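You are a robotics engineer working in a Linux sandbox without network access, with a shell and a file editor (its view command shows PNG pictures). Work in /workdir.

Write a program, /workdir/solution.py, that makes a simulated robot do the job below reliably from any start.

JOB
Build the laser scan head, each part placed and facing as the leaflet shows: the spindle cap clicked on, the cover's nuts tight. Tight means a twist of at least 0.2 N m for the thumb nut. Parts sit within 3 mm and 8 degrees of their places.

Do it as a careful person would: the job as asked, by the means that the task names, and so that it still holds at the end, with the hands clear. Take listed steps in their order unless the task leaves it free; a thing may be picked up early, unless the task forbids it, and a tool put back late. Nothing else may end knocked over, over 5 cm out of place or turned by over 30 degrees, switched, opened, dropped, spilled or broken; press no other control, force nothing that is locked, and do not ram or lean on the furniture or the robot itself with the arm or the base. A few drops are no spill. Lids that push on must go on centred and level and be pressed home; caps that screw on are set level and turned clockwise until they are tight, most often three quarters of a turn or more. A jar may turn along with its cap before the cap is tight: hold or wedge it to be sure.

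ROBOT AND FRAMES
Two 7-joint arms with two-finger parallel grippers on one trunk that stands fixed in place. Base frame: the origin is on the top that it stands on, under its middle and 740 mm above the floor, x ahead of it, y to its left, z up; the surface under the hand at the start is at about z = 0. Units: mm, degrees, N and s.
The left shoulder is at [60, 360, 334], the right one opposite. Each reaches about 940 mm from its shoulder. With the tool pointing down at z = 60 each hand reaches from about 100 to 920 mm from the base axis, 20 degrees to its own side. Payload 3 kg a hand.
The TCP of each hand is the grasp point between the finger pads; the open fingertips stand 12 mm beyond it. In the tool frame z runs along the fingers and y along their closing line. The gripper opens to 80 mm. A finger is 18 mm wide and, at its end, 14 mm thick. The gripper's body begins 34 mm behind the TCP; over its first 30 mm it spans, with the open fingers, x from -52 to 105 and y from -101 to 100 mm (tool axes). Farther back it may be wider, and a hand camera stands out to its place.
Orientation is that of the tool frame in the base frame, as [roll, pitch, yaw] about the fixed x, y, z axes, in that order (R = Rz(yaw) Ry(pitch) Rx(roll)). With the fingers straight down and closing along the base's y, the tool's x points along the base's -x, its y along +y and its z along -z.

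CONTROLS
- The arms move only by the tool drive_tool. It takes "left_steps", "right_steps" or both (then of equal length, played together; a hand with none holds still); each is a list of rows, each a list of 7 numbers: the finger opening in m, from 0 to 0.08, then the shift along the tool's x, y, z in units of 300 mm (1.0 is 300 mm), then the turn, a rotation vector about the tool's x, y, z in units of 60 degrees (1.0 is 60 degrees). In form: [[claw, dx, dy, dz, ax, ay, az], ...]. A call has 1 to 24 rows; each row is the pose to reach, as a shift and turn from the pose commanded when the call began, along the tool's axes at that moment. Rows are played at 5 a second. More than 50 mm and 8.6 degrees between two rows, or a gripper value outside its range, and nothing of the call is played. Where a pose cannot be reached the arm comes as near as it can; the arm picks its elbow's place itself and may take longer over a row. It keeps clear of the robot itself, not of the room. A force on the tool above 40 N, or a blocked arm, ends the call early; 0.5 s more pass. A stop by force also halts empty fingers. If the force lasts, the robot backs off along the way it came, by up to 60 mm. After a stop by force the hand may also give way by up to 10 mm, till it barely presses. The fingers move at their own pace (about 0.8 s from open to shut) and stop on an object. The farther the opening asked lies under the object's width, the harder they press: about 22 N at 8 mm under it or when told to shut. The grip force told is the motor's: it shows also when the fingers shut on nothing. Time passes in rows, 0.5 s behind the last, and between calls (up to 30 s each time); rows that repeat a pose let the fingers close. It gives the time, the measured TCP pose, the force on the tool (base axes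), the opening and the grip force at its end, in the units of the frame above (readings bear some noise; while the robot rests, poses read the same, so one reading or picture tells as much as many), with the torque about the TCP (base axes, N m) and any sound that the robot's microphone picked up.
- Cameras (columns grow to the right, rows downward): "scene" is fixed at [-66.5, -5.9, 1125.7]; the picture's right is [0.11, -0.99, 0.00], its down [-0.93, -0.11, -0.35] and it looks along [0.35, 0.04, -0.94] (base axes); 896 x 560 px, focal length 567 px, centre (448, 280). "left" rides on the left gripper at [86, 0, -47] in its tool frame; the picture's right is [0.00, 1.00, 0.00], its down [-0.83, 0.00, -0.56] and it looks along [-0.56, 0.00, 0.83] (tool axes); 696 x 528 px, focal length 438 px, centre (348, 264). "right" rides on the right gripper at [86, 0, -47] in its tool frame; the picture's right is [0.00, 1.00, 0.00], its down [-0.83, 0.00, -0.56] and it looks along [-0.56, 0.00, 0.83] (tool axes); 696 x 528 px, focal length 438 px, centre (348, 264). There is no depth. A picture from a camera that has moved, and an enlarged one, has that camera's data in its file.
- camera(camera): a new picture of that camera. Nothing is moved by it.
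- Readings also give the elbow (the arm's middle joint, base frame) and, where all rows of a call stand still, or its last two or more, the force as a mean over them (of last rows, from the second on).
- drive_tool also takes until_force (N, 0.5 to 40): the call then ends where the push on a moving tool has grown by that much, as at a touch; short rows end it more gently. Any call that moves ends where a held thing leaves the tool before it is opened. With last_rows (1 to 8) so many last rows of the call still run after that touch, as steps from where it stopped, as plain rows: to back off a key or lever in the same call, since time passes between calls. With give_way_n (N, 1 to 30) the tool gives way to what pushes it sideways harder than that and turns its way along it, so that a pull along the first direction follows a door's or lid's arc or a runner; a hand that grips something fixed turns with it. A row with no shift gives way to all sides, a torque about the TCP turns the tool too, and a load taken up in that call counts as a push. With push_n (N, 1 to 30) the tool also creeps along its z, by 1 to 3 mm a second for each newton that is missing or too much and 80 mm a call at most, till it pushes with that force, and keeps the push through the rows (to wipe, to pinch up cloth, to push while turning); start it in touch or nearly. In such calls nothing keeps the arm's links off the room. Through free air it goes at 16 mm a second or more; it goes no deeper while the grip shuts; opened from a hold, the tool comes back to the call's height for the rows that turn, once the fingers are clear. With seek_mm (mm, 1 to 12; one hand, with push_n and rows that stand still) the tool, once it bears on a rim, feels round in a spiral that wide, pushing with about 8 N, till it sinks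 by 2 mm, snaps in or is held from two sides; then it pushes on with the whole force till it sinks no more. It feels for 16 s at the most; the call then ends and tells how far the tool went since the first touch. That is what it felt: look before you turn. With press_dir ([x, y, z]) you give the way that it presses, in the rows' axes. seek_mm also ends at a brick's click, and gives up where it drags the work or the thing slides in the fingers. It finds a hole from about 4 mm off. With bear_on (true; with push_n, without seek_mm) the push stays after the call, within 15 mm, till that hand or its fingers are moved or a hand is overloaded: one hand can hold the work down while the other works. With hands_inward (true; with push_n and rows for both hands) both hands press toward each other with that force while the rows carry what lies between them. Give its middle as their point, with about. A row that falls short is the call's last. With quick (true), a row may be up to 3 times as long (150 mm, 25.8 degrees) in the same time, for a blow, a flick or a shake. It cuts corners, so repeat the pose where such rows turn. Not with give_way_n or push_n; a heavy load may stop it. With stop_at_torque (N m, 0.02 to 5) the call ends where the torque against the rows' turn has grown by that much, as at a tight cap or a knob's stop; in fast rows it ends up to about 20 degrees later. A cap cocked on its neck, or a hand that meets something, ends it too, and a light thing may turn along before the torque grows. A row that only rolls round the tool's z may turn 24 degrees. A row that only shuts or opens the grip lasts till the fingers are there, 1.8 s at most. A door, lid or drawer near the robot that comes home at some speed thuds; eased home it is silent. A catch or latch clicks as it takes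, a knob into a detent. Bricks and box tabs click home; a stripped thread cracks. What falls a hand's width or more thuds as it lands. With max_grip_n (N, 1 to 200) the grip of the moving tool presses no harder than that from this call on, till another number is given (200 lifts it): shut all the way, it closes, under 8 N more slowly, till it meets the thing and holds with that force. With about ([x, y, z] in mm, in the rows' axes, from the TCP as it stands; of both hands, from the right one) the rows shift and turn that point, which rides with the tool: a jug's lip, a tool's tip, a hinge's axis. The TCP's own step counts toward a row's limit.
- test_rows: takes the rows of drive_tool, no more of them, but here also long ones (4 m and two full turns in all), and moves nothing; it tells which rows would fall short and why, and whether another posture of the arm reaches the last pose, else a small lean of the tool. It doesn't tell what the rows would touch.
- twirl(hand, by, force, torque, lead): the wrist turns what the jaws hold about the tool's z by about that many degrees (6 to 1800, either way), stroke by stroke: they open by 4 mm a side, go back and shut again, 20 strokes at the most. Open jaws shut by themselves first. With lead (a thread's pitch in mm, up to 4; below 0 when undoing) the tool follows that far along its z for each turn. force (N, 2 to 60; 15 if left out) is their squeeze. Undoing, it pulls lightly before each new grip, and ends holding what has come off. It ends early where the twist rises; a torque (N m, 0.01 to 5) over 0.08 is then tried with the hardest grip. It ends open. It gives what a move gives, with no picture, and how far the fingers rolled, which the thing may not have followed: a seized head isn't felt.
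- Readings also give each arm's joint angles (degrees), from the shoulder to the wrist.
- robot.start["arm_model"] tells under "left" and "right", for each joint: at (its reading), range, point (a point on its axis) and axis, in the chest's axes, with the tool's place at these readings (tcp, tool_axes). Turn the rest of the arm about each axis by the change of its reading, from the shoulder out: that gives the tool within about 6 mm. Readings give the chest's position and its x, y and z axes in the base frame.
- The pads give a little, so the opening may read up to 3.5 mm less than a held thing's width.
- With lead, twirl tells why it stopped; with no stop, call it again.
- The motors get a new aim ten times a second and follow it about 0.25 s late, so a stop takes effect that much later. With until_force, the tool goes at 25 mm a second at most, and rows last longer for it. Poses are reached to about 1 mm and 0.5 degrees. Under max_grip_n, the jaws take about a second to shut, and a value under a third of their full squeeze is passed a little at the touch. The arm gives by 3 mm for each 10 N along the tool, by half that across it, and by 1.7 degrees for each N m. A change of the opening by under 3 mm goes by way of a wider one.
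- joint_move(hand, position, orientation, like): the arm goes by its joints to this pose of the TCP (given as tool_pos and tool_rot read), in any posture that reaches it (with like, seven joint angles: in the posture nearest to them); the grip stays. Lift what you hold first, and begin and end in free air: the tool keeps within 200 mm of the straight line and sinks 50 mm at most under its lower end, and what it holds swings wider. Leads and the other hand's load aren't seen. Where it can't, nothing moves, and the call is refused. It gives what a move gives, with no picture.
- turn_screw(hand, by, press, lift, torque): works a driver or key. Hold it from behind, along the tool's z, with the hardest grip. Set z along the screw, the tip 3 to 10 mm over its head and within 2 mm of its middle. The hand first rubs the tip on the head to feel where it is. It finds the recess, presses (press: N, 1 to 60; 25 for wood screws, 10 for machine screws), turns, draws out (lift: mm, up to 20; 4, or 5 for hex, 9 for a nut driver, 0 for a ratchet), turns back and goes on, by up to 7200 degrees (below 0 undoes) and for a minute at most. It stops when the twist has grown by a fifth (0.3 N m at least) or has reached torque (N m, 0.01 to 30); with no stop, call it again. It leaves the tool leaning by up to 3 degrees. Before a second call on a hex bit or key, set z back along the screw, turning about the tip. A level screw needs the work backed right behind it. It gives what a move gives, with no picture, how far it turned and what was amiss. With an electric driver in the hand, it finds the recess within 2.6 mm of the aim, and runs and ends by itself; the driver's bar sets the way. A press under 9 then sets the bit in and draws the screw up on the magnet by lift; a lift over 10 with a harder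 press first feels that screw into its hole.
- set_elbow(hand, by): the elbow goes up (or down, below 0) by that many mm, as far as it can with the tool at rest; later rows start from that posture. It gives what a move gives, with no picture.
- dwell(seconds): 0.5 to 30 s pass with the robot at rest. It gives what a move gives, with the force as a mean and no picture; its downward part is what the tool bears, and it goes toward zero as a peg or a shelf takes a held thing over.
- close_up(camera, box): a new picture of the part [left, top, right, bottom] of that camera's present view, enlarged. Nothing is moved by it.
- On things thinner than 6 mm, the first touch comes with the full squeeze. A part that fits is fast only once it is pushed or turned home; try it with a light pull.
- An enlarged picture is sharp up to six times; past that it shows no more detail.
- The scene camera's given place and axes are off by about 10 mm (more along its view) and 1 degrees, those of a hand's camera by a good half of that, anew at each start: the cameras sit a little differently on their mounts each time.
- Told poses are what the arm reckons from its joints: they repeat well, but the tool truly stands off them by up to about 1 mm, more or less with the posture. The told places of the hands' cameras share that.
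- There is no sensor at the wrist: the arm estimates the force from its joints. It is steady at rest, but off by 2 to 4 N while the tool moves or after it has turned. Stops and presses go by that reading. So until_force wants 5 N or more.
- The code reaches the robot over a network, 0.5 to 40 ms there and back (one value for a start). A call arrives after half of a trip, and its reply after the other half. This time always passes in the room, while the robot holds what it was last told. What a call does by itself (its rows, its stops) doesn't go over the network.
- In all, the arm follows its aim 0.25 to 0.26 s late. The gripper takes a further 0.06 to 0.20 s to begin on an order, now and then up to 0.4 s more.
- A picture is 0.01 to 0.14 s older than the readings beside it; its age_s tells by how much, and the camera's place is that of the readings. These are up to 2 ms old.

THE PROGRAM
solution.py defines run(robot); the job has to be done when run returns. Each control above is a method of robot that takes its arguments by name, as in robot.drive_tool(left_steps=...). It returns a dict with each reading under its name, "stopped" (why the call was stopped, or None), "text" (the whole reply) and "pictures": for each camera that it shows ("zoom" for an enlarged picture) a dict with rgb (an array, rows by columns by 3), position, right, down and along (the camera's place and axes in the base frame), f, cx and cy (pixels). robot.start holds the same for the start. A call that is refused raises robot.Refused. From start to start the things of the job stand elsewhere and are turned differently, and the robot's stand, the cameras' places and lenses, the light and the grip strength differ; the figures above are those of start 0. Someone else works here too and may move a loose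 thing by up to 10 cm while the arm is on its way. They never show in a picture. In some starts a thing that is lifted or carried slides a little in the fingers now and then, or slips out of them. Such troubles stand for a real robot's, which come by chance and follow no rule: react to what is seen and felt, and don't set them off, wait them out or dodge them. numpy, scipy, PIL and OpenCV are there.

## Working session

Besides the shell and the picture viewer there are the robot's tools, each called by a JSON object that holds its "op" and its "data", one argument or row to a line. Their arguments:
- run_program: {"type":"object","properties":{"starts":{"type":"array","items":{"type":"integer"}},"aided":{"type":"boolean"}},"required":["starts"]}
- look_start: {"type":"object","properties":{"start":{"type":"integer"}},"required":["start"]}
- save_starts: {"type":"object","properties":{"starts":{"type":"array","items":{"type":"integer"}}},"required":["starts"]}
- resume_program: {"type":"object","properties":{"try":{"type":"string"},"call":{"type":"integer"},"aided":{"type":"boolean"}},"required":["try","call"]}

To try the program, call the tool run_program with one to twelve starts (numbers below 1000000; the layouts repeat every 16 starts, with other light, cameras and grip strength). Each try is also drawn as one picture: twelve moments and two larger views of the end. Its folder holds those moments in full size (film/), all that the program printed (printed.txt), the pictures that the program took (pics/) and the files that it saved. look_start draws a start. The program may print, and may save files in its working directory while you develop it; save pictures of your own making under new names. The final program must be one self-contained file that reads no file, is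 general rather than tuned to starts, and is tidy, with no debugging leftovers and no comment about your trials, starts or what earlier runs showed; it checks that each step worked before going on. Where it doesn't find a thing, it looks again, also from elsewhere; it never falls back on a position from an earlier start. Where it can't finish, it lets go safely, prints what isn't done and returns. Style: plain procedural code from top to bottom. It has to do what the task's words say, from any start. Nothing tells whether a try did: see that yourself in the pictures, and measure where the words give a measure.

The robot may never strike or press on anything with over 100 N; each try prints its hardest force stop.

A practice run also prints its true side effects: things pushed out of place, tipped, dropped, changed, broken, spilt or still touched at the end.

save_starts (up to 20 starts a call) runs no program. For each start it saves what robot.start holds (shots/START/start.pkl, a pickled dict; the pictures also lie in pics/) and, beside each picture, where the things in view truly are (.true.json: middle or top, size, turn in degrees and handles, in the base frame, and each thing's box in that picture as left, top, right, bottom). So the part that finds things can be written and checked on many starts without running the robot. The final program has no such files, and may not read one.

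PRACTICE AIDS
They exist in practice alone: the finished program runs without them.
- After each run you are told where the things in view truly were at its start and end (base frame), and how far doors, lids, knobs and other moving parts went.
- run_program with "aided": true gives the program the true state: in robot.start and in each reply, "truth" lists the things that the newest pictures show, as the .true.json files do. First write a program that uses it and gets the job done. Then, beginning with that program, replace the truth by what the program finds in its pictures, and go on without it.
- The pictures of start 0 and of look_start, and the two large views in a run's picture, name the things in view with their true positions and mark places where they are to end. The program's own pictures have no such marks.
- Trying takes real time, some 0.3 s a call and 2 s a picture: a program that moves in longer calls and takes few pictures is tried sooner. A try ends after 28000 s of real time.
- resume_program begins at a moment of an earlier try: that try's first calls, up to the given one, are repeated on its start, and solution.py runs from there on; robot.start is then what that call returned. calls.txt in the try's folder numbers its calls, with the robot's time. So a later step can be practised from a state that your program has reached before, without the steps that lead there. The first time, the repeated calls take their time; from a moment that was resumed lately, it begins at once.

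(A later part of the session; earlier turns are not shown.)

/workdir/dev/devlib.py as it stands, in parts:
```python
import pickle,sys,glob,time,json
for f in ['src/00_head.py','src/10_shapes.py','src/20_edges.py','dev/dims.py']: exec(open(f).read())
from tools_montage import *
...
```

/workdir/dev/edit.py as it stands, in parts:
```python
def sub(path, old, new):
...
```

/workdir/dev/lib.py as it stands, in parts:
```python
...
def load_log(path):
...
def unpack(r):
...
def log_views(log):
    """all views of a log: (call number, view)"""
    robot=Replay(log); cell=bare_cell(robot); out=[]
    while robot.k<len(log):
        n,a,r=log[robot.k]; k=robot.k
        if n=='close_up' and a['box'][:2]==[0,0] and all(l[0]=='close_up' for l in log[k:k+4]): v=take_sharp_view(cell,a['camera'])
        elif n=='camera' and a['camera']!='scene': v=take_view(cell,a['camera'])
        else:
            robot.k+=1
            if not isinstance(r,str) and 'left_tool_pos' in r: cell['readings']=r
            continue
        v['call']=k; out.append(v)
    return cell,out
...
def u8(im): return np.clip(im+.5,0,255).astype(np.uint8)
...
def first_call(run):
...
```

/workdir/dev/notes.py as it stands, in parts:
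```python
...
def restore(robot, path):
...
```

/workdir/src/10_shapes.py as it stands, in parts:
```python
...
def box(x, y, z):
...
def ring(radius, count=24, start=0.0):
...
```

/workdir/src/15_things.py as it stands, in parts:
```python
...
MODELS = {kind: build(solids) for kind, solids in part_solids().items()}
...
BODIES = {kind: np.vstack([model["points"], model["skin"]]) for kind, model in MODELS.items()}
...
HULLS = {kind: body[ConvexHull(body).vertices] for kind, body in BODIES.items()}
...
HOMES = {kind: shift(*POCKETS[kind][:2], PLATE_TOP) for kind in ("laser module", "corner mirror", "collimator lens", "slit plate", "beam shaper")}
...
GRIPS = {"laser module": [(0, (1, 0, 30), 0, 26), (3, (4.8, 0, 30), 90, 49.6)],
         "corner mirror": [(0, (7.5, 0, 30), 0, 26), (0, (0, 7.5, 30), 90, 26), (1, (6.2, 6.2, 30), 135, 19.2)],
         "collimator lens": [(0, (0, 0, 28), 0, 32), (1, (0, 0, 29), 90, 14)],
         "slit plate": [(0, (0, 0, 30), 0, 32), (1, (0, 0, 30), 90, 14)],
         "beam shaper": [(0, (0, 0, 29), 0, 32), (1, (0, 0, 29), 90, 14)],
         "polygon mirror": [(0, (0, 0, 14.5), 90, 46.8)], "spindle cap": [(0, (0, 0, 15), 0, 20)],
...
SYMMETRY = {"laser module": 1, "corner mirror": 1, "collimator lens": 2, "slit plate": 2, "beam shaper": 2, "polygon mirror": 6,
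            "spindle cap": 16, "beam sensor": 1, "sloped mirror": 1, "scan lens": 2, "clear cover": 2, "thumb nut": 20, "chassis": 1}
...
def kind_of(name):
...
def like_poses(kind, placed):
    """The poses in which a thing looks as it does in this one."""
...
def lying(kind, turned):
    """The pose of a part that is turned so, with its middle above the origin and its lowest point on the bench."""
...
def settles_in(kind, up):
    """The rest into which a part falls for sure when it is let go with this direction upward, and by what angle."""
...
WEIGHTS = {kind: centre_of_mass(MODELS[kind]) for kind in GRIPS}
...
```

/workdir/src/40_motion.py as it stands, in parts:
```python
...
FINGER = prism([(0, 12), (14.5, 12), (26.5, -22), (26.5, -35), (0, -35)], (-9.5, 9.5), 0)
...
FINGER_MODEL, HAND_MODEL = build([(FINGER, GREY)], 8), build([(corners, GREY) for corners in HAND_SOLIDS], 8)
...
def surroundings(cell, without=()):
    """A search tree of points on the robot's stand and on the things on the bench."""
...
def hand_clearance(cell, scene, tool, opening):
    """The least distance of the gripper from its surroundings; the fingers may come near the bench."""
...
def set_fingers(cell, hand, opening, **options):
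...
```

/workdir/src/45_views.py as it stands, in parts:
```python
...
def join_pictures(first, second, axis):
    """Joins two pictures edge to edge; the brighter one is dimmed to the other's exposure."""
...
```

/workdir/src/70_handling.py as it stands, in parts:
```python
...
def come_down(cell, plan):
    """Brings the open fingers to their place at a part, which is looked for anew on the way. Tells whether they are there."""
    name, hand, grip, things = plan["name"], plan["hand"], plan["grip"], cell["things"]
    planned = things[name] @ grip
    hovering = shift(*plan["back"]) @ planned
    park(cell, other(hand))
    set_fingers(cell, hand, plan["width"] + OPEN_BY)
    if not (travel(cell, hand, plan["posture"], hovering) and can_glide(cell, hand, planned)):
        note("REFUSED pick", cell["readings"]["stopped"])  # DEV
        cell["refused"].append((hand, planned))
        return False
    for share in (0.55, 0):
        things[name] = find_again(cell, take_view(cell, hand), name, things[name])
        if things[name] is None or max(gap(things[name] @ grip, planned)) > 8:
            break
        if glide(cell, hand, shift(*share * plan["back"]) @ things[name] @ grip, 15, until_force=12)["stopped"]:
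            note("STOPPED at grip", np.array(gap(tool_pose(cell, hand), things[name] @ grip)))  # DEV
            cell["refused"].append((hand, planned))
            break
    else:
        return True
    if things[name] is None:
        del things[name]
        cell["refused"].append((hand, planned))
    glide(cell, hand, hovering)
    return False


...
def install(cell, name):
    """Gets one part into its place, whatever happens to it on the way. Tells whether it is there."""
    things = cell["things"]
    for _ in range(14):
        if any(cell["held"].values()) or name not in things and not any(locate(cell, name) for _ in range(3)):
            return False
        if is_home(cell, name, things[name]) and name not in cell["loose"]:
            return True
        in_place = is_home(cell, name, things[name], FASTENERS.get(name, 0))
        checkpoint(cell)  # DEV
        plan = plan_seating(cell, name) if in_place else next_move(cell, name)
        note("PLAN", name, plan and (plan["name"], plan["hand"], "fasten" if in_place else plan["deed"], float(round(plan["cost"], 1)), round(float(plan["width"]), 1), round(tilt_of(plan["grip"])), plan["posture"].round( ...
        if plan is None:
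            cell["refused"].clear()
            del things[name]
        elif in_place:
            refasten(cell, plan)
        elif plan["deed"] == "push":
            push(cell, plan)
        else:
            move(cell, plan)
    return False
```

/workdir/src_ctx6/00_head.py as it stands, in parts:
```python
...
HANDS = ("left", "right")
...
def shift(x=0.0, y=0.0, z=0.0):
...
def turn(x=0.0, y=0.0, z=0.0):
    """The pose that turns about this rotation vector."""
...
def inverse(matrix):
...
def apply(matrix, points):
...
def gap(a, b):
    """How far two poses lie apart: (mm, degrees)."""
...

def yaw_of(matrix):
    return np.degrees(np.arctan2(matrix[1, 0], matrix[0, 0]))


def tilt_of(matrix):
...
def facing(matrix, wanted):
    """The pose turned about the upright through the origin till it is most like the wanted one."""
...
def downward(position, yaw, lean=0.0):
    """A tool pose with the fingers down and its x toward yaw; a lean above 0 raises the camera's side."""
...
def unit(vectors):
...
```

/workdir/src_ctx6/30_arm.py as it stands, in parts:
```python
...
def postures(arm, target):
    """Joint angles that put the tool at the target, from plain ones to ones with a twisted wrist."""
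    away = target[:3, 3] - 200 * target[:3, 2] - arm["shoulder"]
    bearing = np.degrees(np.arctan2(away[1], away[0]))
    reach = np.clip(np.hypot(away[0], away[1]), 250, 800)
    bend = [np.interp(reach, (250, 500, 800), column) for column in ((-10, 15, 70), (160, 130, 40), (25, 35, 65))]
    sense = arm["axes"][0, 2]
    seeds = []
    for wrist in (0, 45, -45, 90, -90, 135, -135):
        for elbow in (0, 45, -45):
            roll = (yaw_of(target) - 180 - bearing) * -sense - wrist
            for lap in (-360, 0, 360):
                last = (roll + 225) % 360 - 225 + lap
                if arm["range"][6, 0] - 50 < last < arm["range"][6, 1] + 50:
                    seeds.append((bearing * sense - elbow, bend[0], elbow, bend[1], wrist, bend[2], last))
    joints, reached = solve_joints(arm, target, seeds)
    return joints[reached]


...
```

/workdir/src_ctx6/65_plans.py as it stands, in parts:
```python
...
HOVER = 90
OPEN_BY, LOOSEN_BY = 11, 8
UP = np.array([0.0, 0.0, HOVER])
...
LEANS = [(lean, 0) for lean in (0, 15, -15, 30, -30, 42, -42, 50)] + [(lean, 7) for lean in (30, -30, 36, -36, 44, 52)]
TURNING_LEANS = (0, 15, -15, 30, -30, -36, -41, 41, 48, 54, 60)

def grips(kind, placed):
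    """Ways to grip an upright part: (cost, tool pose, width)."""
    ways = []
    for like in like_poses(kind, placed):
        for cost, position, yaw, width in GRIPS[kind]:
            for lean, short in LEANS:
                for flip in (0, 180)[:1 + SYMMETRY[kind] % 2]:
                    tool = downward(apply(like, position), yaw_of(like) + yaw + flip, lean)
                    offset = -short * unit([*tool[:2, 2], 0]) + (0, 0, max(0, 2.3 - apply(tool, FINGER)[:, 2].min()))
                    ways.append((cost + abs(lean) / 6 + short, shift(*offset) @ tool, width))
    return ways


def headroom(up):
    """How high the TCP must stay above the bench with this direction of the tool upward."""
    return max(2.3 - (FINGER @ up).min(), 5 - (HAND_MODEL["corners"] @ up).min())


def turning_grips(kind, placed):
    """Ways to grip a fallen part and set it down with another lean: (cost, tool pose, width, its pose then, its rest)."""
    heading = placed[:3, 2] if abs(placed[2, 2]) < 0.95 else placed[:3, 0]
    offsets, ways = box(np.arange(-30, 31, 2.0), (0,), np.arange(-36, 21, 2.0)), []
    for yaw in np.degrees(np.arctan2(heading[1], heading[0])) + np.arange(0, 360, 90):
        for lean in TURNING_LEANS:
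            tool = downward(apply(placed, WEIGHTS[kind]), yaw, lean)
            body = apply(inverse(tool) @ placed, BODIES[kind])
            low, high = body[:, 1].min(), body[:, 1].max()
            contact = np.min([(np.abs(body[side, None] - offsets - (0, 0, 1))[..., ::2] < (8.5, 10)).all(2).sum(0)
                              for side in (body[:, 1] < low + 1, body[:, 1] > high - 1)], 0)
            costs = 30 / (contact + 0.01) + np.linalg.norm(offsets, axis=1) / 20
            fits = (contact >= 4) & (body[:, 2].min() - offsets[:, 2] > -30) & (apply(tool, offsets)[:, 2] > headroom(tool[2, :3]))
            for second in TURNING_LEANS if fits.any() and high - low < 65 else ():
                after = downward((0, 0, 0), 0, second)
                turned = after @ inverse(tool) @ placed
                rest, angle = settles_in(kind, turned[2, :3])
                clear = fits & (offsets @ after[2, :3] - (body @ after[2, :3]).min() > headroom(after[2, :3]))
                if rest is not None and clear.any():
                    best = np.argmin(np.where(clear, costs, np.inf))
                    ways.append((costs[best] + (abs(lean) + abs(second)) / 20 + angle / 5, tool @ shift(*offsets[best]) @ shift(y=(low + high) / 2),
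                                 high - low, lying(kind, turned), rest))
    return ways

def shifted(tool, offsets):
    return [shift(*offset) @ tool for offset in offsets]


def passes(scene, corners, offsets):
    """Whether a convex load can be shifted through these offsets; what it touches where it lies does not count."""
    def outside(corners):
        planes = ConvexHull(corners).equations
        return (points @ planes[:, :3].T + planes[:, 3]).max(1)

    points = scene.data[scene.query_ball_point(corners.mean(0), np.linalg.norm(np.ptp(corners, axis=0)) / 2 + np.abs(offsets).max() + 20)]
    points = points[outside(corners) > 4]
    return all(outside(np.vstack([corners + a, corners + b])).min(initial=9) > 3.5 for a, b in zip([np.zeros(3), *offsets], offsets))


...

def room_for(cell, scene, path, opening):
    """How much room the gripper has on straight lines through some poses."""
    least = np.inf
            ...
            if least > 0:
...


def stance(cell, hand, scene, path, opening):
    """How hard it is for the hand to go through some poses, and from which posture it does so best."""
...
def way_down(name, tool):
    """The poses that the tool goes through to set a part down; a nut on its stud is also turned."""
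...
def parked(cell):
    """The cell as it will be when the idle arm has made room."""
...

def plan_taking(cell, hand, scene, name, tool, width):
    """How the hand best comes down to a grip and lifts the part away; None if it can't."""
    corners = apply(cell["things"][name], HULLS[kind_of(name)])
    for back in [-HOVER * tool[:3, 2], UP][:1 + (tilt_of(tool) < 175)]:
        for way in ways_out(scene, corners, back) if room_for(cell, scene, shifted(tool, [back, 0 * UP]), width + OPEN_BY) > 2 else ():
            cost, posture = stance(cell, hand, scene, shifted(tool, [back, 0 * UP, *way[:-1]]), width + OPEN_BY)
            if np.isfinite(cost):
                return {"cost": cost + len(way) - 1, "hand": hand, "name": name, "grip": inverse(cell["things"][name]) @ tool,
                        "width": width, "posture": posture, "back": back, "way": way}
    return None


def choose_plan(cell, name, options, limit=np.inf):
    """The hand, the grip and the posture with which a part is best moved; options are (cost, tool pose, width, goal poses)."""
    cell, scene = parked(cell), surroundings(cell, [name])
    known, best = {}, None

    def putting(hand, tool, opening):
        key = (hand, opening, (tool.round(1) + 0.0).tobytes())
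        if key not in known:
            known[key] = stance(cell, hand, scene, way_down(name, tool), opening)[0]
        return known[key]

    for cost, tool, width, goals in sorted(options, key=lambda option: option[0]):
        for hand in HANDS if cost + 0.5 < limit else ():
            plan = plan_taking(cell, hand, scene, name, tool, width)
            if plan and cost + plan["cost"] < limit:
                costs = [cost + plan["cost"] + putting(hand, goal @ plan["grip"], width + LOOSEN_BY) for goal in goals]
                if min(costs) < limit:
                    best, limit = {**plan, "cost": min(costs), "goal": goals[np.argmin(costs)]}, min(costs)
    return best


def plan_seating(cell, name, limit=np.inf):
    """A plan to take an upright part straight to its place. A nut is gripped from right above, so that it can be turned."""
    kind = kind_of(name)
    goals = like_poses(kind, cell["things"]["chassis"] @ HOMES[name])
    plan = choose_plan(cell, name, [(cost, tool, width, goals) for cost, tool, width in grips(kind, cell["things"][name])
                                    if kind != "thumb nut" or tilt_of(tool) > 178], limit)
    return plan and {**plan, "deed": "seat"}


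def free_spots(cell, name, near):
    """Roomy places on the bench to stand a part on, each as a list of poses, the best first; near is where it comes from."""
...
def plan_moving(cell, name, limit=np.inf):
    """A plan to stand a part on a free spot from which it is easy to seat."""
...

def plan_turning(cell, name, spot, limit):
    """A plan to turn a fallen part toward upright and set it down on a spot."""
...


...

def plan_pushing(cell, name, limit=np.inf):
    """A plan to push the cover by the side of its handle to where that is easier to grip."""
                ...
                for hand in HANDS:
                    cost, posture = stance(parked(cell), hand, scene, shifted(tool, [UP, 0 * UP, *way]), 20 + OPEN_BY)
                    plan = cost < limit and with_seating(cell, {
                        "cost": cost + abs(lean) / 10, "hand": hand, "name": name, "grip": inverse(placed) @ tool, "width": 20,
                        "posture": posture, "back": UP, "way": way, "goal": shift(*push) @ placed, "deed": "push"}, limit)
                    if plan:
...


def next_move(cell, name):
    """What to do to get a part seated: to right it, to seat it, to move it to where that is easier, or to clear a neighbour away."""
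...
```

```bash
cd /workdir; cat dev/v.py; python dev/v.py 028_start67 125,130,135,140; python dev/calls.py 028_start67 66 69; sed -n 1,24p runs/028_start67/notes.txt | cut -c1-150 | tail -13
```

```text
"""dev/v.py RUN call call ... : montage of the pictures at these calls"""
exec(open('/workdir/dev/lib.py').read())
ims=[]
for run,calls in zip(sys.argv[1::2],sys.argv[2::2]):
    log=load_log(run); n=first_call(run)+sum(isinstance(r,str) for _,_,r in log)-1; want=[int(c) for c in calls.split(',')]
    for name,a,r in log:
        n+=not isinstance(r,str)
        if n in want and not isinstance(r,str):
            for k,p in unpack(r)['pictures'].items():
                im=np.ascontiguousarray(cv2.resize(p['rgb'],(696,528))); cv2.putText(im,f'{run} {n} {k}',(5,20),0,.6,(0,255,0),2); ims.append(im)
while len(ims)%2: ims.append(0*ims[0])
cv2.imwrite('/workdir/v.png',np.vstack([np.hstack(ims[i:i+2]) for i in range(0,len(ims),2)])[...,::-1])
66 drive_tool right  [441.0, 326.8, 29.9]  25.8 [-0.1, -0.9, 0.5]  
67 drive_tool right  [441.4, 326.8, 119.3]  25.8 [-1.6, 0.1, -2.0]  
68 joint_move right [52, 11, 0, 139, -1, 31, -41] [366.2, 26.6, 134.2] [56, 11, -4, 139, 1, 31, -42] 0.0 [0.1, -1.0, 0.0]  
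69 drive_tool right  [366.2, 26.7, 134.1]  80.0 [0.0, -1.1, 0.1]  
[57] mount right [-8.02  1.17  3.21 -0.21  0.46 -0.51  0.64  0.05  0.    0.02  0.01 -0.12] worst 0.3
[57] scan lens 2078 off truth [ 0.2  -1.04  0.  ] yaw 0.0 tilt 0.0/0
[57] laser module 1919 off truth [-0.72 -0.83  0.  ] yaw -0.0 tilt 0.0/0
[57] sloped mirror 1884 off truth [-0.84  0.07  0.  ] yaw 0.2 tilt 0.0/0
[57] beam shaper 1626 off truth [0.24 0.59 0.  ] yaw -0.5 tilt 0.0/0
[57] polygon mirror 1298 off truth [ 0.17 -0.59  0.  ] yaw 1.4 tilt 0.0/0
[57] collimator lens 1284 off truth [-1.13  0.36  0.  ] yaw -0.6 tilt 0.0/0
[57] thumb nut 1 933 off truth [-0.6   0.33  0.  ] yaw 5.7 tilt 0.0/0
[57] corner mirror 928 off truth [-1.03 -0.61  0.  ] yaw -0.2 tilt 0.0/0
[57] thumb nut 2 912 off truth [ 0.35 -0.14  0.  ] yaw -8.4 tilt 0.0/0
[57] spindle cap 829 off truth [-0.94  0.13  0.  ] yaw 0.3 tilt 0.0/0
[57] beam sensor 814 off truth [-0.51 -1.17  0.  ] yaw -0.7 tilt 0.0/0
[57] slit plate 792 off truth [-0.53 -0.35  0.  ] yaw -0.2 tilt 0.0/0
```

View /workdir/v.png

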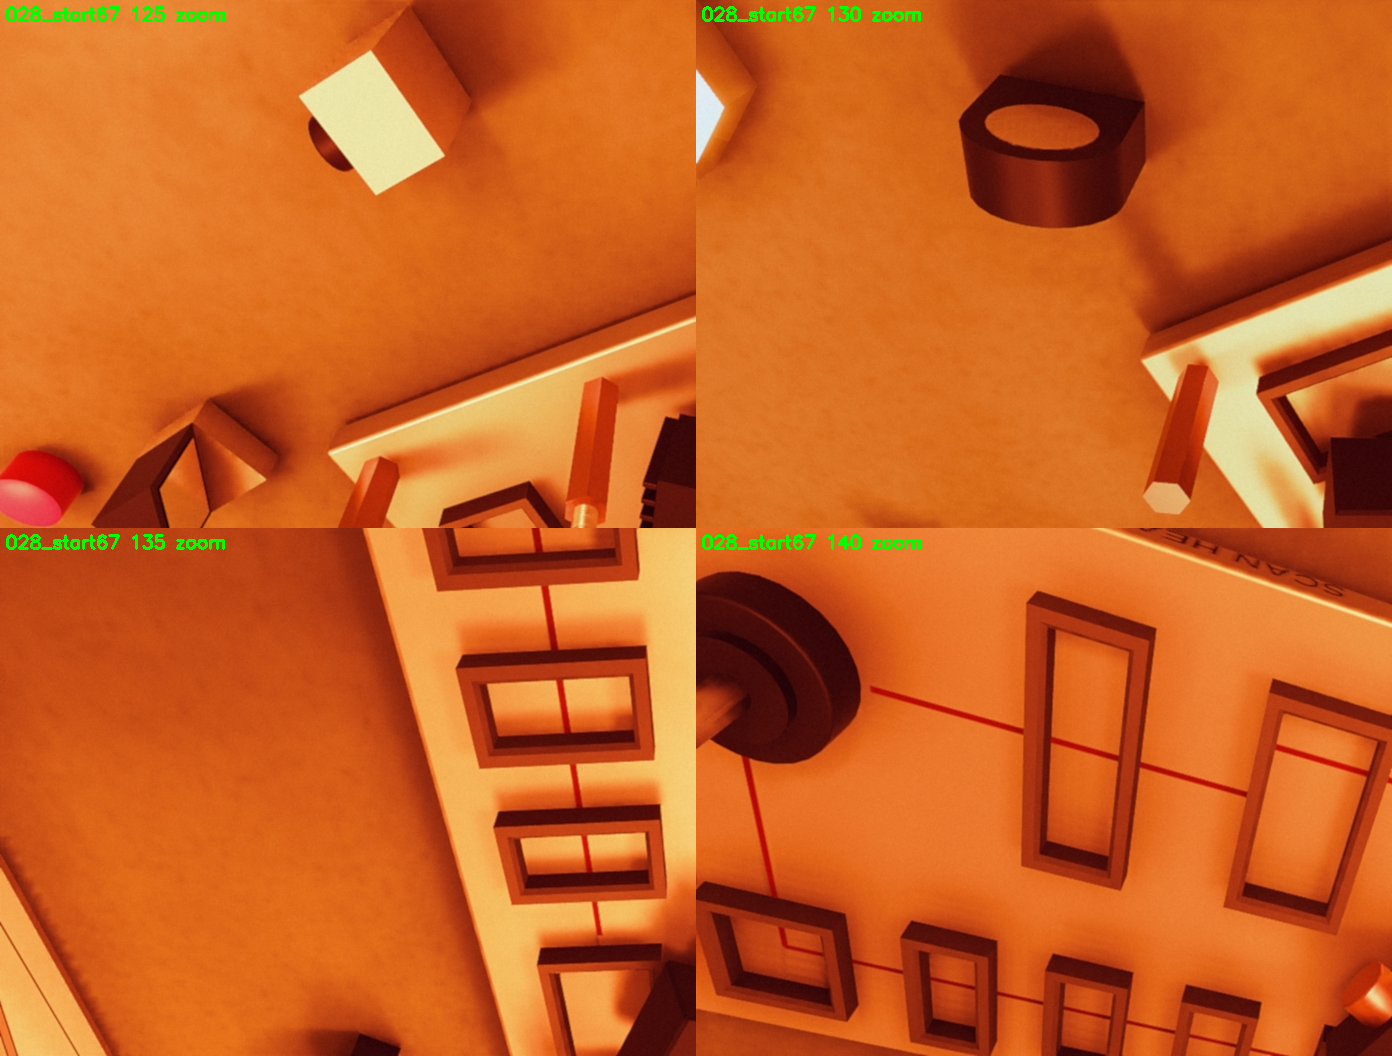

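```bash
cd /workdir; cat > dev/vv.py <<'E'
"""dev/vv.py RUN a b : montage of the whole views taken between these calls"""
exec(open('/workdir/dev/lib.py').read())
run,a,b=sys.argv[1],int(sys.argv[2]),int(sys.argv[3])
log=load_log(run); n=first_call(run)+sum(isinstance(r,str) for _,_,r in log)-1; ims=[]
for k,(name,arg,r) in enumerate(log):
    n+=not isinstance(r,str)
    if a<=n<=b and not isinstance(r,str):
        im=None
        if name=='close_up' and arg['box'][:2]==[0,0]:
            q=[unpack(l[2])['pictures']['zoom']['rgb'].astype(np.float32) for l in log[k:k+4]]
            im=u8(join_pictures(join_pictures(q[0],q[1],1),join_pictures(q[2],q[3],1),0))
        elif name=='camera': im=list(unpack(r)['pictures'].values())[0]['rgb']
        if im is not None:
            im=np.ascontiguousarray(cv2.resize(im,(696,528),interpolation=cv2.INTER_AREA)); cv2.putText(im,f'{run} {n}',(5,20),0,.6,(0,255,0),2); ims.append(im)
ims=ims[:6]
while len(ims)%2: ims.append(0*ims[0])
cv2.imwrite('/workdir/v.png',np.vstack([np.hstack(ims[i:i+2]) for i in range(0,len(ims),2)])[...,::-1])
E
python dev/vv.py 028_start67 121 143
```

```text
(no output)
```

View /workdir/v.png

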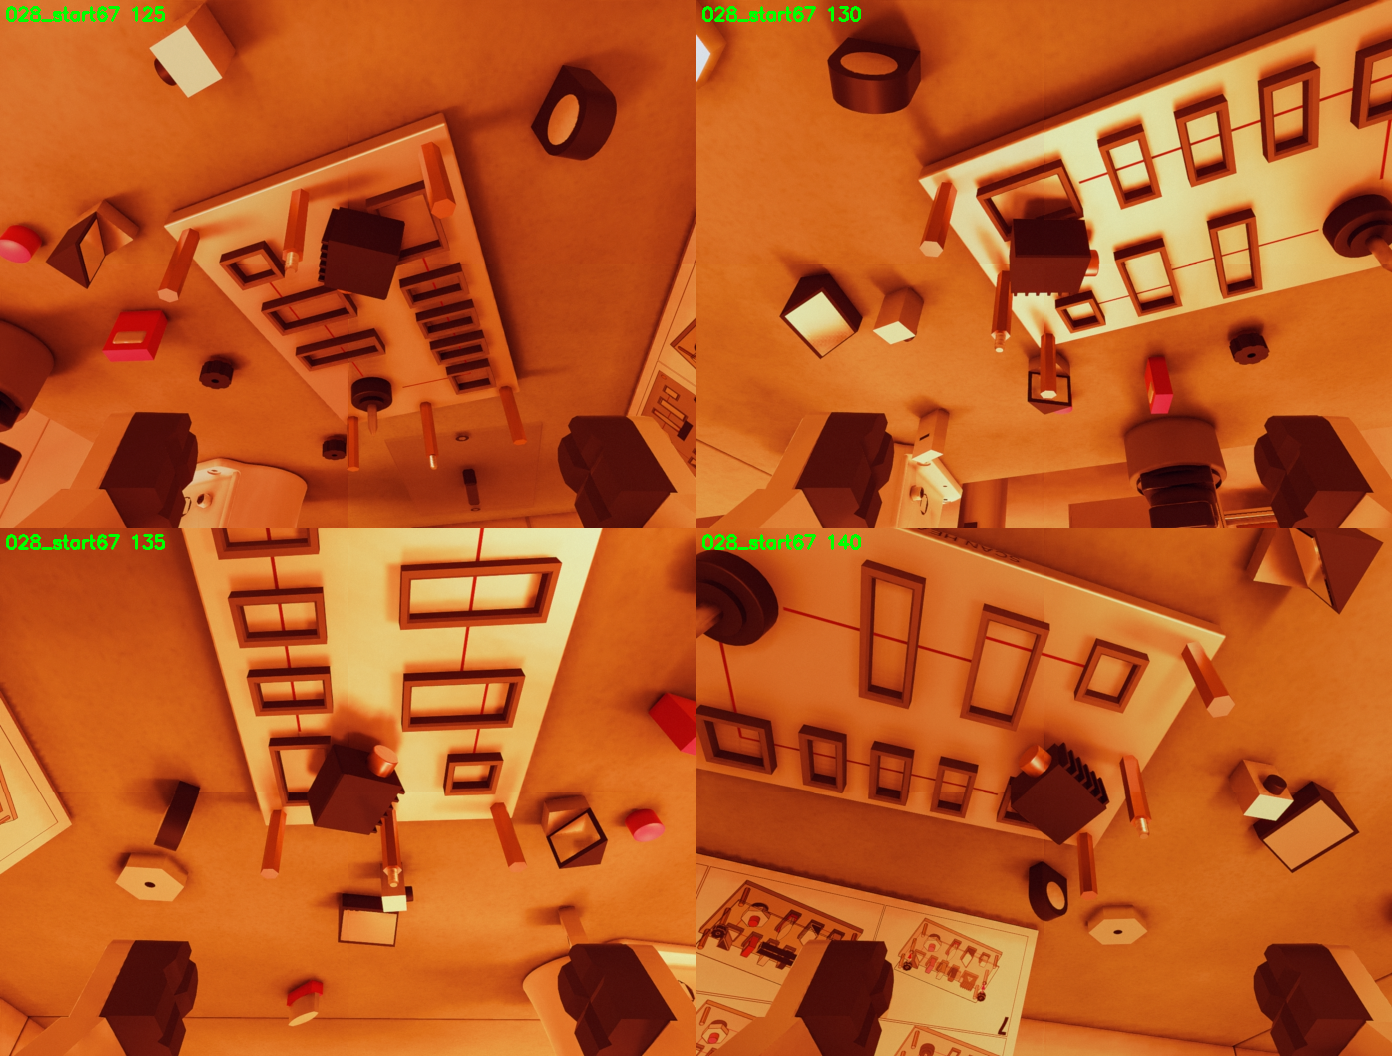

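```bash
cd /workdir; for r in runs/02[3-8]_*; do [ -f $r/notes.txt ] && { echo "== $r $(grep -c SLID $r/notes.txt) slid, $(grep -c MOVED $r/notes.txt) moved"; grep -A4 "LOST" $r/notes.txt | grep -v "chassis anew\|leads" | cut -c1-150 | awk '/LOST/{print; n=0; next} n<1{print; n++}' | head -8; }; done
```

```text
== runs/023_start25 0 slid, 0 moved
== runs/023_start27 0 slid, 0 moved
== runs/023_start29 0 slid, 0 moved
== runs/023_start32 0 slid, 0 moved
[166] LOST beam shaper 0.0 None None
[200] scan lens 1984 off truth [ 0.2  -0.41  0.  ] yaw -0.1 tilt 0.0/0
== runs/024_start27 0 slid, 0 moved
== runs/025_start45 1 slid, 0 moved
[132] LOST slit plate 0.0 None None
[188]   lies slit plate 1320 0.83 [ 1.    0.   -0.01] off truth [-20.69  -3.57   7.52] yaw -79.9 tilt 90.4/90
[450] LOST thumb nut 1 0.0 None None
[452] lifted 36.0 [-1.2, 0.5, -1.3] None
== runs/025_start48 1 slid, 0 moved
[167] LOST beam shaper 0.0 None None
[213]   lies beam shaper 1782 0.62 [-0.    1.   -0.01] off truth [ -6.53 -16.    16.42] yaw 0.0 tilt 90.4/90
== runs/026_start48 0 slid, 0 moved
== runs/027_start49 1 slid, 0 moved
== runs/027_start50 0 slid, 0 moved
== runs/027_start51 0 slid, 0 moved
== runs/027_start52 1 slid, 0 moved
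== runs/027_start53 0 slid, 0 moved
== runs/027_start55 3 slid, 0 moved
== runs/027_start56 4 slid, 0 moved
== runs/027_start57 0 slid, 0 moved
== runs/027_start59 0 slid, 0 moved
== runs/027_start60 0 slid, 0 moved
== runs/027_start62 1 slid, 0 moved
[331] LOST thumb nut 1 0.0 stopped (right hand): the held thing left the tool; the commanded pose is now the measured one None
== runs/027_start63 2 slid, 0 moved
== runs/028_start64 1 slid, 0 moved
== runs/028_start65 2 slid, 0 moved
[69] LOST laser module 0.0 None None
[125]   lies laser module 2233 0.76 [-0.  1. -0.] off truth [ -7.01 -19.74  13.42] yaw -0.4 tilt 90.2/90
== runs/028_start66 1 slid, 0 moved
[137] LOST slit plate 0.0 None None
[192]   lies slit plate 1032 0.72 [0. 0. 1.] off truth [0.23 0.41 0.42] yaw 0.0 tilt 0.2/0
== runs/028_start67 0 slid, 0 moved
[68] LOST laser module 0.0 None None
[120]   lies laser module 2147 0.72 [-0.11  0.97 -0.2 ] off truth [18.13 -8.81 23.53] yaw -0.6 tilt 101.3/101
== runs/028_start69 0 slid, 0 moved
== runs/028_start71 0 slid, 0 moved
== runs/028_start75 1 slid, 0 moved
[356] LOST clear cover 0.0 None None
[379] DOUBTED ['thumb nut 1']
== runs/028_start77 1 slid, 1 moved
== runs/028_start78 0 slid, 0 moved
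== runs/028_start79 0 slid, 0 moved
```

```bash
cd /workdir; cp -r src src_ctx7; cat dev/edit.py; cat src/10_shapes.py | sed -n 1,88p; cat dev/t_turn.py dev/resume.sh
```

```text
def sub(path, old, new):
    path='/workdir/src/'+path; s=open(path).read(); assert s.count(old)==1,(path,old,s.count(old)); open(path,'w').write(s.replace(old,new))
def between(path,a,b,new):
    path='/workdir/src/'+path; s=open(path).read(); i=s.index(a); j=s.index(b,i+1) if b else len(s); open(path,'w').write(s[:i]+new+s[j:])
# ---------------------------------------------------------------- shapes

BLACK, WHITE, RED, BRASS, GREY, MIRROR, SMOOTH_BLACK = range(7)
BALL_POINTS = 1.08 * unit([(a, b, c) for a in (-1, 0, 1) for b in (-1, 0, 1) for c in (-1, 0, 1) if a or b or c])


def box(x, y, z):
    return np.array([(a, b, c) for a in x for b in y for c in z], float)


def bevelled_box(x, y, z, bevel):
    return np.vstack([box(*(np.add(span, (cut, -cut)) for span, cut in zip((x, y, z), cuts))) for cuts in bevel * (1 - np.eye(3))])


def ring(radius, count=24, start=0.0):
    angles = np.radians(start + np.arange(count) * 360 / count)
    return radius * np.c_[np.cos(angles), np.sin(angles)]


def prism(outline, levels, axis=2):
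    """Corners of an outline that is drawn out along an axis; the outline lies in the two other axes."""
    return np.vstack([np.insert(np.array(outline, float), axis, level, 1) for level in levels])


def build(solids, spacing=2.0):
    """A model of a thing from convex solids (corners, colour): planes, points on edges, points on faces."""
    planes, starts, edges, skin = [], [], [], []
    for corners, colour in solids:
        hull = ConvexHull(corners)
        starts.append(sum(map(len, planes)))
        planes.append(np.unique(hull.equations.round(5) + 0.0, axis=0))
        for face, (simplex, neighbours) in enumerate(zip(hull.simplices, hull.neighbors)):
            normal = hull.equations[face, :3]
            a, b, c = corners[simplex]
            count = np.linalg.norm(np.cross(b - a, c - a)) / 2 / (1.6 * spacing) ** 2
            for k in range(int(count + (face * 0.618) % 1)):
                u, v = (0.5 + (k + face) * 0.7549) % 1, (0.5 + (k + face) * 0.5698) % 1
                u, v = (1 - u, 1 - v) if u + v > 1 else (u, v)
                skin.append((*(a + u * (b - a) + v * (c - a)), *normal, colour))
            for k, other in enumerate(neighbours):
                beside = hull.equations[other, :3]
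                a, b = corners[np.delete(simplex, k)]
                length = np.linalg.norm(b - a)
                if other > face and normal @ beside < 0.9999 and length > 0.6:
                    count = max(1, round(length / spacing))
                    for share in (np.arange(count) + 0.5) / count:
                        edges.append((*(a + share * (b - a)), *(b - a) / length, *normal, *beside, length / count, colour))
    edges, skin = np.array(edges), np.array(skin)
    corners = np.vstack([c for c, _ in solids])
    return {"planes": np.vstack(planes), "starts": np.array(starts), "corners": corners, "solids": [c for c, _ in solids],
            "points": edges[:, :3], "tangents": edges[:, 3:6], "faces": edges[:, 6:12].reshape(-1, 2, 3),
            "lengths": edges[:, 12], "colours": edges[:, 13].astype(int),
            "skin": skin[:, :3], "skin normals": skin[:, 3:6], "skin colours": skin[:, 6].astype(int),
            "patch": (1.6 * spacing) ** 2, "middle": (corners.min(0) + corners.max(0)) / 2, "radius": np.linalg.norm(np.ptp(corners, axis=0)) / 2}


def distances(model, points):
    """About how far points, given in the model's frame, lie outside it."""
    return np.maximum.reduceat(points @ model["planes"][:, :3].T + model["planes"][:, 3], model["starts"], 1).min(1)


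def hidden(model, points, eye):
    """Which points the model hides from the eye; all in the model's frame."""
    rays = (eye - points).astype(np.float32)
    planes = model["planes"].astype(np.float32)
    outside = points.astype(np.float32) @ planes[:, :3].T + planes[:, 3] + 0.02
    rate = rays @ planes[:, :3].T
    with np.errstate(divide="ignore", invalid="ignore"):
        reach = -outside / rate
    enter = np.maximum.reduceat(np.where(rate < 0, reach, 0), model["starts"], 1)
    leave = np.minimum.reduceat(np.where(rate >= 0, reach, 1), model["starts"], 1)
    return (np.minimum(leave, 1) > np.maximum(enter, 0)).any(1)


def behind_balls(balls, points, eye):
    """Which points are hidden from the eye by balls (x, y, z, radius)."""
    rays = points - eye
    shares = np.clip((balls[:, :3] - eye) @ rays.T / (rays ** 2).sum(1), 0, 1)
    return (np.linalg.norm(eye + shares[..., None] * rays - balls[:, None, :3], axis=2) < balls[:, 3:]).any(0)


def shown_edges(model, eye):
    """Indices of the edge points that the eye sees: sharp edges, and blunt ones where they are the outline."""
    facing = np.einsum("nk,nfk->nf", unit(eye - model["points"]), model["faces"]) > 0.0
    sharp = ((model["faces"][:, 0] * model["faces"][:, 1]).sum(1) < 0.8) & (model["colours"] != SMOOTH_BLACK)
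    shown = np.flatnonzero((facing.sum(1) == 1) | (sharp & facing.all(1)))
    return shown[~hidden(model, model["points"][shown], eye)]

exec(open('/workdir/dev/lib.py').read())
for kind in SMALL_PARTS:
    for rest in RESTS[kind][1:]:
        t0=time.time(); W=turning_grips(kind,shift(300,200)@rest); dt=time.time()-t0
        G=sorted([w for w in W if tilt_of(w[4])<max(tilt_of(rest)-20,1)],key=lambda w:w[0]+tilt_of(w[4])/10)
        S=[w for w in W if abs(tilt_of(w[4])-tilt_of(rest))<=20]
        def d(w):
            hold=inverse(w[1])@shift(300,200)@rest; T2=w[3]@inverse(hold)
            ln=lambda T:np.degrees(np.arctan2(T[2,0],-T[2,2]))
            return f'c{w[0]:.1f} w{w[2]:.0f} {ln(w[1]):.0f}>{ln(T2):.0f} z{w[1][2,3]:.0f}>{T2[2,3]:.0f} to{tilt_of(w[4]):.0f}'
        print(kind[:8],rest[2,:3].round(1),f'{dt:.1f}s',len(G),len(S),' | '.join(d(w) for w in G[:3]))
#!/bin/bash
# dev/resume.sh RUN CK [python statements run before build_up]
cat > /workdir/dev/x_resume.py <<EOT

def run(robot):
    cell = restore(robot, '/workdir/runs/$1/ck_$2.pkl')
    if 'left_tool_pos' in robot.start: cell['readings'] = robot.start
$3
    build_up(cell)
    for hand in HANDS: park(cell, hand)
    print('left', [n for n in HOMES if n not in cell['built']])
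EOT
/workdir/build.sh dev dev/x_resume.py
```

```bash
cd /workdir; cat > /tmp/e.py <<'E'
exec(open('/workdir/dev/edit.py').read())
between('65_plans.py','def grips(kind, placed)','def shifted(', '''def grips(kind, placed):
    """Ways to grip a part that is upright or nearly so: (cost, tool pose, width)."""
    ways = []
    for like in like_poses(kind, placed):
        for cost, position, yaw, width in GRIPS[kind]:
            for lean, short in LEANS:
                for flip in (0, 180)[:1 + SYMMETRY[kind] % 2]:
                    tool = downward(position, yaw + flip, lean)
                    offset = -short * unit([*tool[:2, 2], 0]) + (0, 0, max(0, 2.3 - apply(tool, FINGER)[:, 2].min()))
                    ways.append((cost + abs(lean) / 6 + short, like @ shift(*offset) @ tool, width))
    return ways


def headroom(up):
    """How high the TCP must stay above the bench with this direction of the tool upward."""
    return max(2.3 - (FINGER @ up).min(), 5 - (HAND_MODEL["corners"] @ up).min())


def closing_poses(kind, placed):
    """Tool poses at a part's weight in which the fingers close across it, level or nearly so."""
    lines = [turn(z=bearing(placed[:3, 2]))[:3, 1]] if SYMMETRY[kind] > 6 else []
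    for line in [placed[:3, 2]] + [(like @ turn(z=yaw))[:3, 1] for like in like_poses(kind, placed) for _, _, yaw, _ in GRIPS[kind]]:
        if abs(line[2]) < 0.65 and all(abs(line @ known) < 0.94 for known in lines):
            lines.append(line)
    return [shift(*apply(placed, WEIGHTS[kind])) @ turn(z=bearing(line) - 90) @ turn(x=np.degrees(np.arcsin(line[2]))) @ downward((0, 0, 0), flip, lean)
            for line in lines for flip in (0, 180) for lean in TURNING_LEANS]


def pad_places(body):
    """Where both pads bear on a part whose points are given in the tool's axes: the TCP's offsets, the widths and the costs."""
    offsets = box(np.arange(-30, 31, 3), (0,), np.arange(-36, 21, 2))
    across, along = np.abs(body[:, :1] - offsets[:, 0]), body[:, 2:] - offsets[:, 2]
    between, on_pad = (across < 12) & (along < 14.5), (across < 8.5) & (np.abs(along - 1) < 10)
    high, low = np.where(between, body[:, 1:2], -99).max(0), np.where(between, body[:, 1:2], 99).min(0)
    contact = np.minimum((on_pad & (body[:, 1:2] > high - 1)).sum(0), (on_pad & (body[:, 1:2] < low + 1)).sum(0))
    offsets[:, 1] = (low + high) / 2
    good = (contact >= 4) & (high - low < 65) & (high - low > 9) & (np.where(across < 34, along, 0).min(0) > -30)
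    return offsets[good], (high - low)[good], 30 / contact[good] + np.linalg.norm(offsets[good], axis=1) / 20


def turning_grips(cell, name):
    """Ways to grip a part however it lies and set it down with another lean: (cost, tool pose, width, its pose then, its rest)."""
    kind, placed, scene, ways = kind_of(name), cell["things"][name], surroundings(cell, [name]), []
    for tool in closing_poses(kind, placed):
        body = apply(inverse(tool) @ placed, BODIES[kind])
        offsets, widths, costs = pad_places(body)
        costs = np.where(apply(tool, offsets)[:, 2] > headroom(tool[2, :3]), costs + (180 - tilt_of(tool)) / 20, np.inf)
        room = {}
        for second in TURNING_LEANS if np.isfinite(costs).any() else ():
            after = downward((0, 0, 0), 0, second)
            turned = after @ inverse(tool) @ placed
            rest, angle = settles_in(kind, turned[2, :3])
            clear = np.isfinite(costs) & (offsets @ after[2, :3] - (body @ after[2, :3]).min() > headroom(after[2, :3]))
            for k in sorted(np.flatnonzero(clear), key=costs.item) if rest is not None else ():
                if k not in room:
                    room[k] = hand_clearance(cell, scene, tool @ shift(*offsets[k]), widths[k] + min(OPEN_BY))
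                if room[k] > 2:
                    ways.append((costs[k] + abs(second) / 20 + angle / 5, tool @ shift(*offsets[k]), widths[k], lying(kind, turned), rest))
                    break
    return ways


''')
sub('65_plans.py','OPEN_BY, LOOSEN_BY = 11, 8','OPEN_BY, LOOSEN_BY = (11, 5), 8')
between('65_plans.py','def passes(','def room_for(', '''def passes(scene, corners, offsets, margin=3.5):
    """Whether a convex load can be shifted through these offsets; what it touches where it lies does not count."""
    def outside(corners):
        planes = ConvexHull(corners).equations
        return (points @ planes[:, :3].T + planes[:, 3]).max(1)

    points = scene.data[scene.query_ball_point(corners.mean(0), np.linalg.norm(np.ptp(corners, axis=0)) / 2 + np.abs(offsets).max() + 20)]
    points = points[outside(corners) > 4]
    return all(outside(np.vstack([corners + a, corners + b])).min(initial=9) > margin for a, b in zip([np.zeros(3), *offsets], offsets))


def ways_out(scene, corners, back):
    """How a load can be lifted away, as (cost, offsets): straight back, after a step from under what overhangs it, or grazing it."""
    if passes(scene, corners, [back]):
        return [(0, [back])]
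    steps = [np.r_[step, length / 4] for length in (10, 45) for step in ring(length, 12)]
    return [(1, [step, step + back]) for step in steps if passes(scene, corners, [step, step + back])] + [(3, [back])] * passes(scene, corners, [back], -1)


''')
between('65_plans.py','def plan_taking(','def plan_seating(', '''def plan_taking(cell, hand, scene, name, tool, width):
    """How the hand best comes down to a grip and lifts the part away; None if it can't."""
    corners = apply(cell["things"][name], HULLS[kind_of(name)])
    for more in OPEN_BY:
        for back in [-HOVER * tool[:3, 2], UP][:1 + (tilt_of(tool) < 175)]:
            for snag, way in ways_out(scene, corners, back) if room_for(cell, scene, shifted(tool, [back, 0 * UP]), width + more) > 2 else ():
                cost, posture = stance(cell, hand, scene, shifted(tool, [back, 0 * UP, *way[:-1]]), width + more)
                if np.isfinite(cost):
                    return {"cost": cost + snag + max(OPEN_BY) - more, "hand": hand, "name": name, "grip": inverse(cell["things"][name]) @ tool,
                            "width": width, "opening": width + more, "posture": posture, "back": back, "way": way}
    return None


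def choose_plan(cell, name, options, limit=np.inf):
    """The hand, the grip and the posture with which a part is best moved; options are (cost, tool pose, width, goal poses)."""
    cell, scene = parked(cell), surroundings(cell, [name])
    known, best = {}, None

    def once(task, hand, tool, width):
        key = (task, hand, width, (tool.round(1) + 0.0).tobytes())
        if key not in known:
            known[key] = task(hand, tool, width)
        return known[key]

    def taking(hand, tool, width):
        return plan_taking(cell, hand, scene, name, tool, width)

    def putting(hand, tool, width):
        return stance(cell, hand, scene, way_down(name, tool), width + LOOSEN_BY)[0]

    for cost, tool, width, goals in sorted(options, key=lambda option: option[0]):
        for hand in HANDS if cost + 0.5 < limit else ():
            plan = once(taking, hand, tool, width)
            if plan and cost + plan["cost"] < limit:
                costs = [cost + plan["cost"] + once(putting, hand, goal @ plan["grip"], width) for goal in goals]
                if min(costs) < limit:
                    best, limit = {**plan, "cost": min(costs), "goal": goals[np.argmin(costs)]}, min(costs)
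    return best


''')
sub('65_plans.py','(tool.round(1) + 0.0).tobytes()','(tool.round(2) + 0.0).tobytes()')
sub('65_plans.py','''if kind != "thumb nut" or tilt_of(tool) > 178], limit)''','''if kind != "thumb nut" or tilt_of(inverse(cell["things"][name]) @ tool) > 178], limit)''')
between('65_plans.py','def plan_turning(','def plan_pushing(', '''def rests_on_bench(kind, placed):
    return apply(placed, HULLS[kind])[:, 2].min() < 5 and settles_in(kind, placed[2, :3])[1] < 6


def plan_turning(cell, name, ways, spot, limit=np.inf):
    """A plan to set a part down on a spot by one of these turning grips, the nearer to upright the better."""
    return choose_plan(cell, name, [(cost + tilt_of(rest) / 10, tool, width, [goal @ turned for goal in spot])
                                    for cost, tool, width, turned, rest in ways], limit)


def plan_righting(cell, name):
    """A plan to turn a fallen part toward upright, or else to lay it where there is room to do so."""
    def more_upright(cell):
        return [way for way in turning_grips(cell, name) if tilt_of(way[4]) < max(tilt_of(cell["things"][name]) - 20, 1)]

    placed = cell["things"][name]
    spots = free_spots(cell, name, placed[:3, 3])[:2]
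    ways = more_upright(cell) if rests_on_bench(kind_of(name), placed) else turning_grips(cell, name)
    plan = next(filter(None, (plan_turning(cell, name, ways, spot, 50) for spot in spots)), None)
    ways = [] if plan else [way for way in turning_grips(cell, name) if abs(tilt_of(way[4]) - tilt_of(placed)) <= 20]
    for spot in spots if ways else ():
        rest = min(ways, key=lambda way: way[0])[3]
        for goal in spot:
            after = {**cell, "things": {**cell["things"], name: goal @ rest}}
            if not plan and plan_turning(after, name, more_upright(after), spot, 30):
                plan = choose_plan(cell, name, [(cost, tool, width, [goal @ facing(turned, rest)]) for cost, tool, width, turned, _ in ways])
    return plan and {**plan, "deed": "turn"}


''')
sub('65_plans.py','20 + OPEN_BY)','30)')
sub('65_plans.py','''"width": 20,
''','''"opening": 30,
''')
between('65_plans.py','def next_move(',None,'''def plan_for(cell, name):
    """What to do with a part to get it seated: to seat it, to move it to where that is easier, or to right it."""
    plan = None
    if tilt_of(cell["things"][name]) < 35:
        plan = plan_seating(cell, name)
        if plan is None or plan["cost"] > 9:
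            plan = (plan_pushing if name == "clear cover" else plan_moving)(cell, name, plan["cost"] - 3 if plan else np.inf) or plan
    return plan or plan_righting(cell, name)


def next_move(cell, name):
    """The same, or a plan to clear a neighbour away if those are what stands in the way."""
    things, plan = cell["things"], plan_for(cell, name)
    apart = {thing: gap(things[thing], things[name])[0] for thing in HOMES if thing in things and thing not in (name, *cell["built"])}
    neighbours = [thing for thing in sorted(apart, key=apart.get) if apart[thing] < MODELS[kind_of(name)]["radius"] + 140]
    if plan is None and neighbours and plan_for({**cell, "things": {thing: things[thing] for thing in things if thing not in neighbours}}, name):
        plan = next(filter(None, (plan_moving(cell, thing) for thing in neighbours if tilt_of(things[thing]) < 8)), None)
    return plan
''')
sub('00_head.py','''def yaw_of(matrix):
    return np.degrees(np.arctan2(matrix[1, 0], matrix[0, 0]))
''','''def bearing(vector):
    return np.degrees(np.arctan2(vector[1], vector[0]))


def yaw_of(matrix):
    return bearing(matrix[:3, 0])
''')
sub('30_arm.py','''    bearing = np.degrees(np.arctan2(away[1], away[0]))
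''','')
sub('30_arm.py','(yaw_of(target) - 180 - bearing)','(yaw_of(target) - 180 - bearing(away))')
sub('30_arm.py','(bearing * sense - elbow','(bearing(away) * sense - elbow')
sub('70_handling.py','''    set_fingers(cell, hand, plan["width"] + OPEN_BY)
    if not (travel''','''    set_fingers(cell, hand, plan["opening"])
    if not (travel''')
sub('70_handling.py','''        set_fingers(cell, hand, plan["width"] + OPEN_BY)
    for target''','''        set_fingers(cell, hand, plan["opening"])
    for target''')
sub('70_handling.py','''round(float(plan["width"]), 1)''','''round(float(plan["opening"]), 1)''')
E
python /tmp/e.py; sed -n 55,75p src/30_arm.py | grep -n "sense\|roll"; cat > /tmp/t.py <<'E'
exec(open('/workdir/dev/lib.py').read())
cell=restore(None,'/workdir/runs/028_start67/ck_143.pkl')
name='laser module'
t0=time.time(); W=turning_grips(cell,name); print(len(W),time.time()-t0)
for w in sorted(W,key=lambda w:w[0])[:8]: print(round(w[0],1),w[1][:3,3],w[1][:3,2],w[1][:3,1],round(w[2],1),round(tilt_of(w[4])))
t0=time.time(); p=next_move(cell,name); print(p and {k:v for k,v in p.items() if k in('cost','hand','deed','opening','width','way','name')},time.time()-t0)
for hand in HANDS:
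    arm=cell['arms'][hand]; print(hand,arm['axes'][6]@arm['tool'][:3,2],arm['axes'][0])
E
python /tmp/t.py
```

```text
236 10.1670241355896
3.0 [348.45  22.1   40.93] [ 0.28 -0.02 -0.96] [-0.43 -0.9  -0.11] 40.0 90
3.0 [348.45  22.1   40.93] [ 0.28 -0.02 -0.96] [0.43 0.9  0.11] 40.0 90
3.3 [331.45  24.71  42.63] [ 0.05  0.1  -0.99] [-0.43 -0.9  -0.11] 49.6 90
3.3 [331.45  24.71  42.63] [ 0.05  0.1  -0.99] [0.43 0.9  0.11] 49.6 90
4.2 [331.45  24.71  42.63] [ 0.05  0.1  -0.99] [-0.43 -0.9  -0.11] 49.6 90
4.2 [331.45  24.71  42.63] [ 0.05  0.1  -0.99] [0.43 0.9  0.11] 49.6 90
4.3 [332.32  30.05  50.59] [ 0.18 -0.09 -0.98] [ 0.87 -0.44  0.2 ] 40.0 90
4.3 [332.32  30.05  50.59] [ 0.18 -0.09 -0.98] [-0.87  0.44 -0.2 ] 40.0 90
{'cost': np.float64(13.64302867439907), 'hand': 'right', 'name': 'laser module', 'width': np.float64(40.00000000000001), 'opening': np.float64(51.00000000000001), 'way': [array([-25.17,   1.42,  86.4 ])], 'deed': 'turn'} 10.98713231086731
left -0.9999999999996447 [ 0.  0. -1.]
right 0.9999999999998456 [0. 0. 1.]
```

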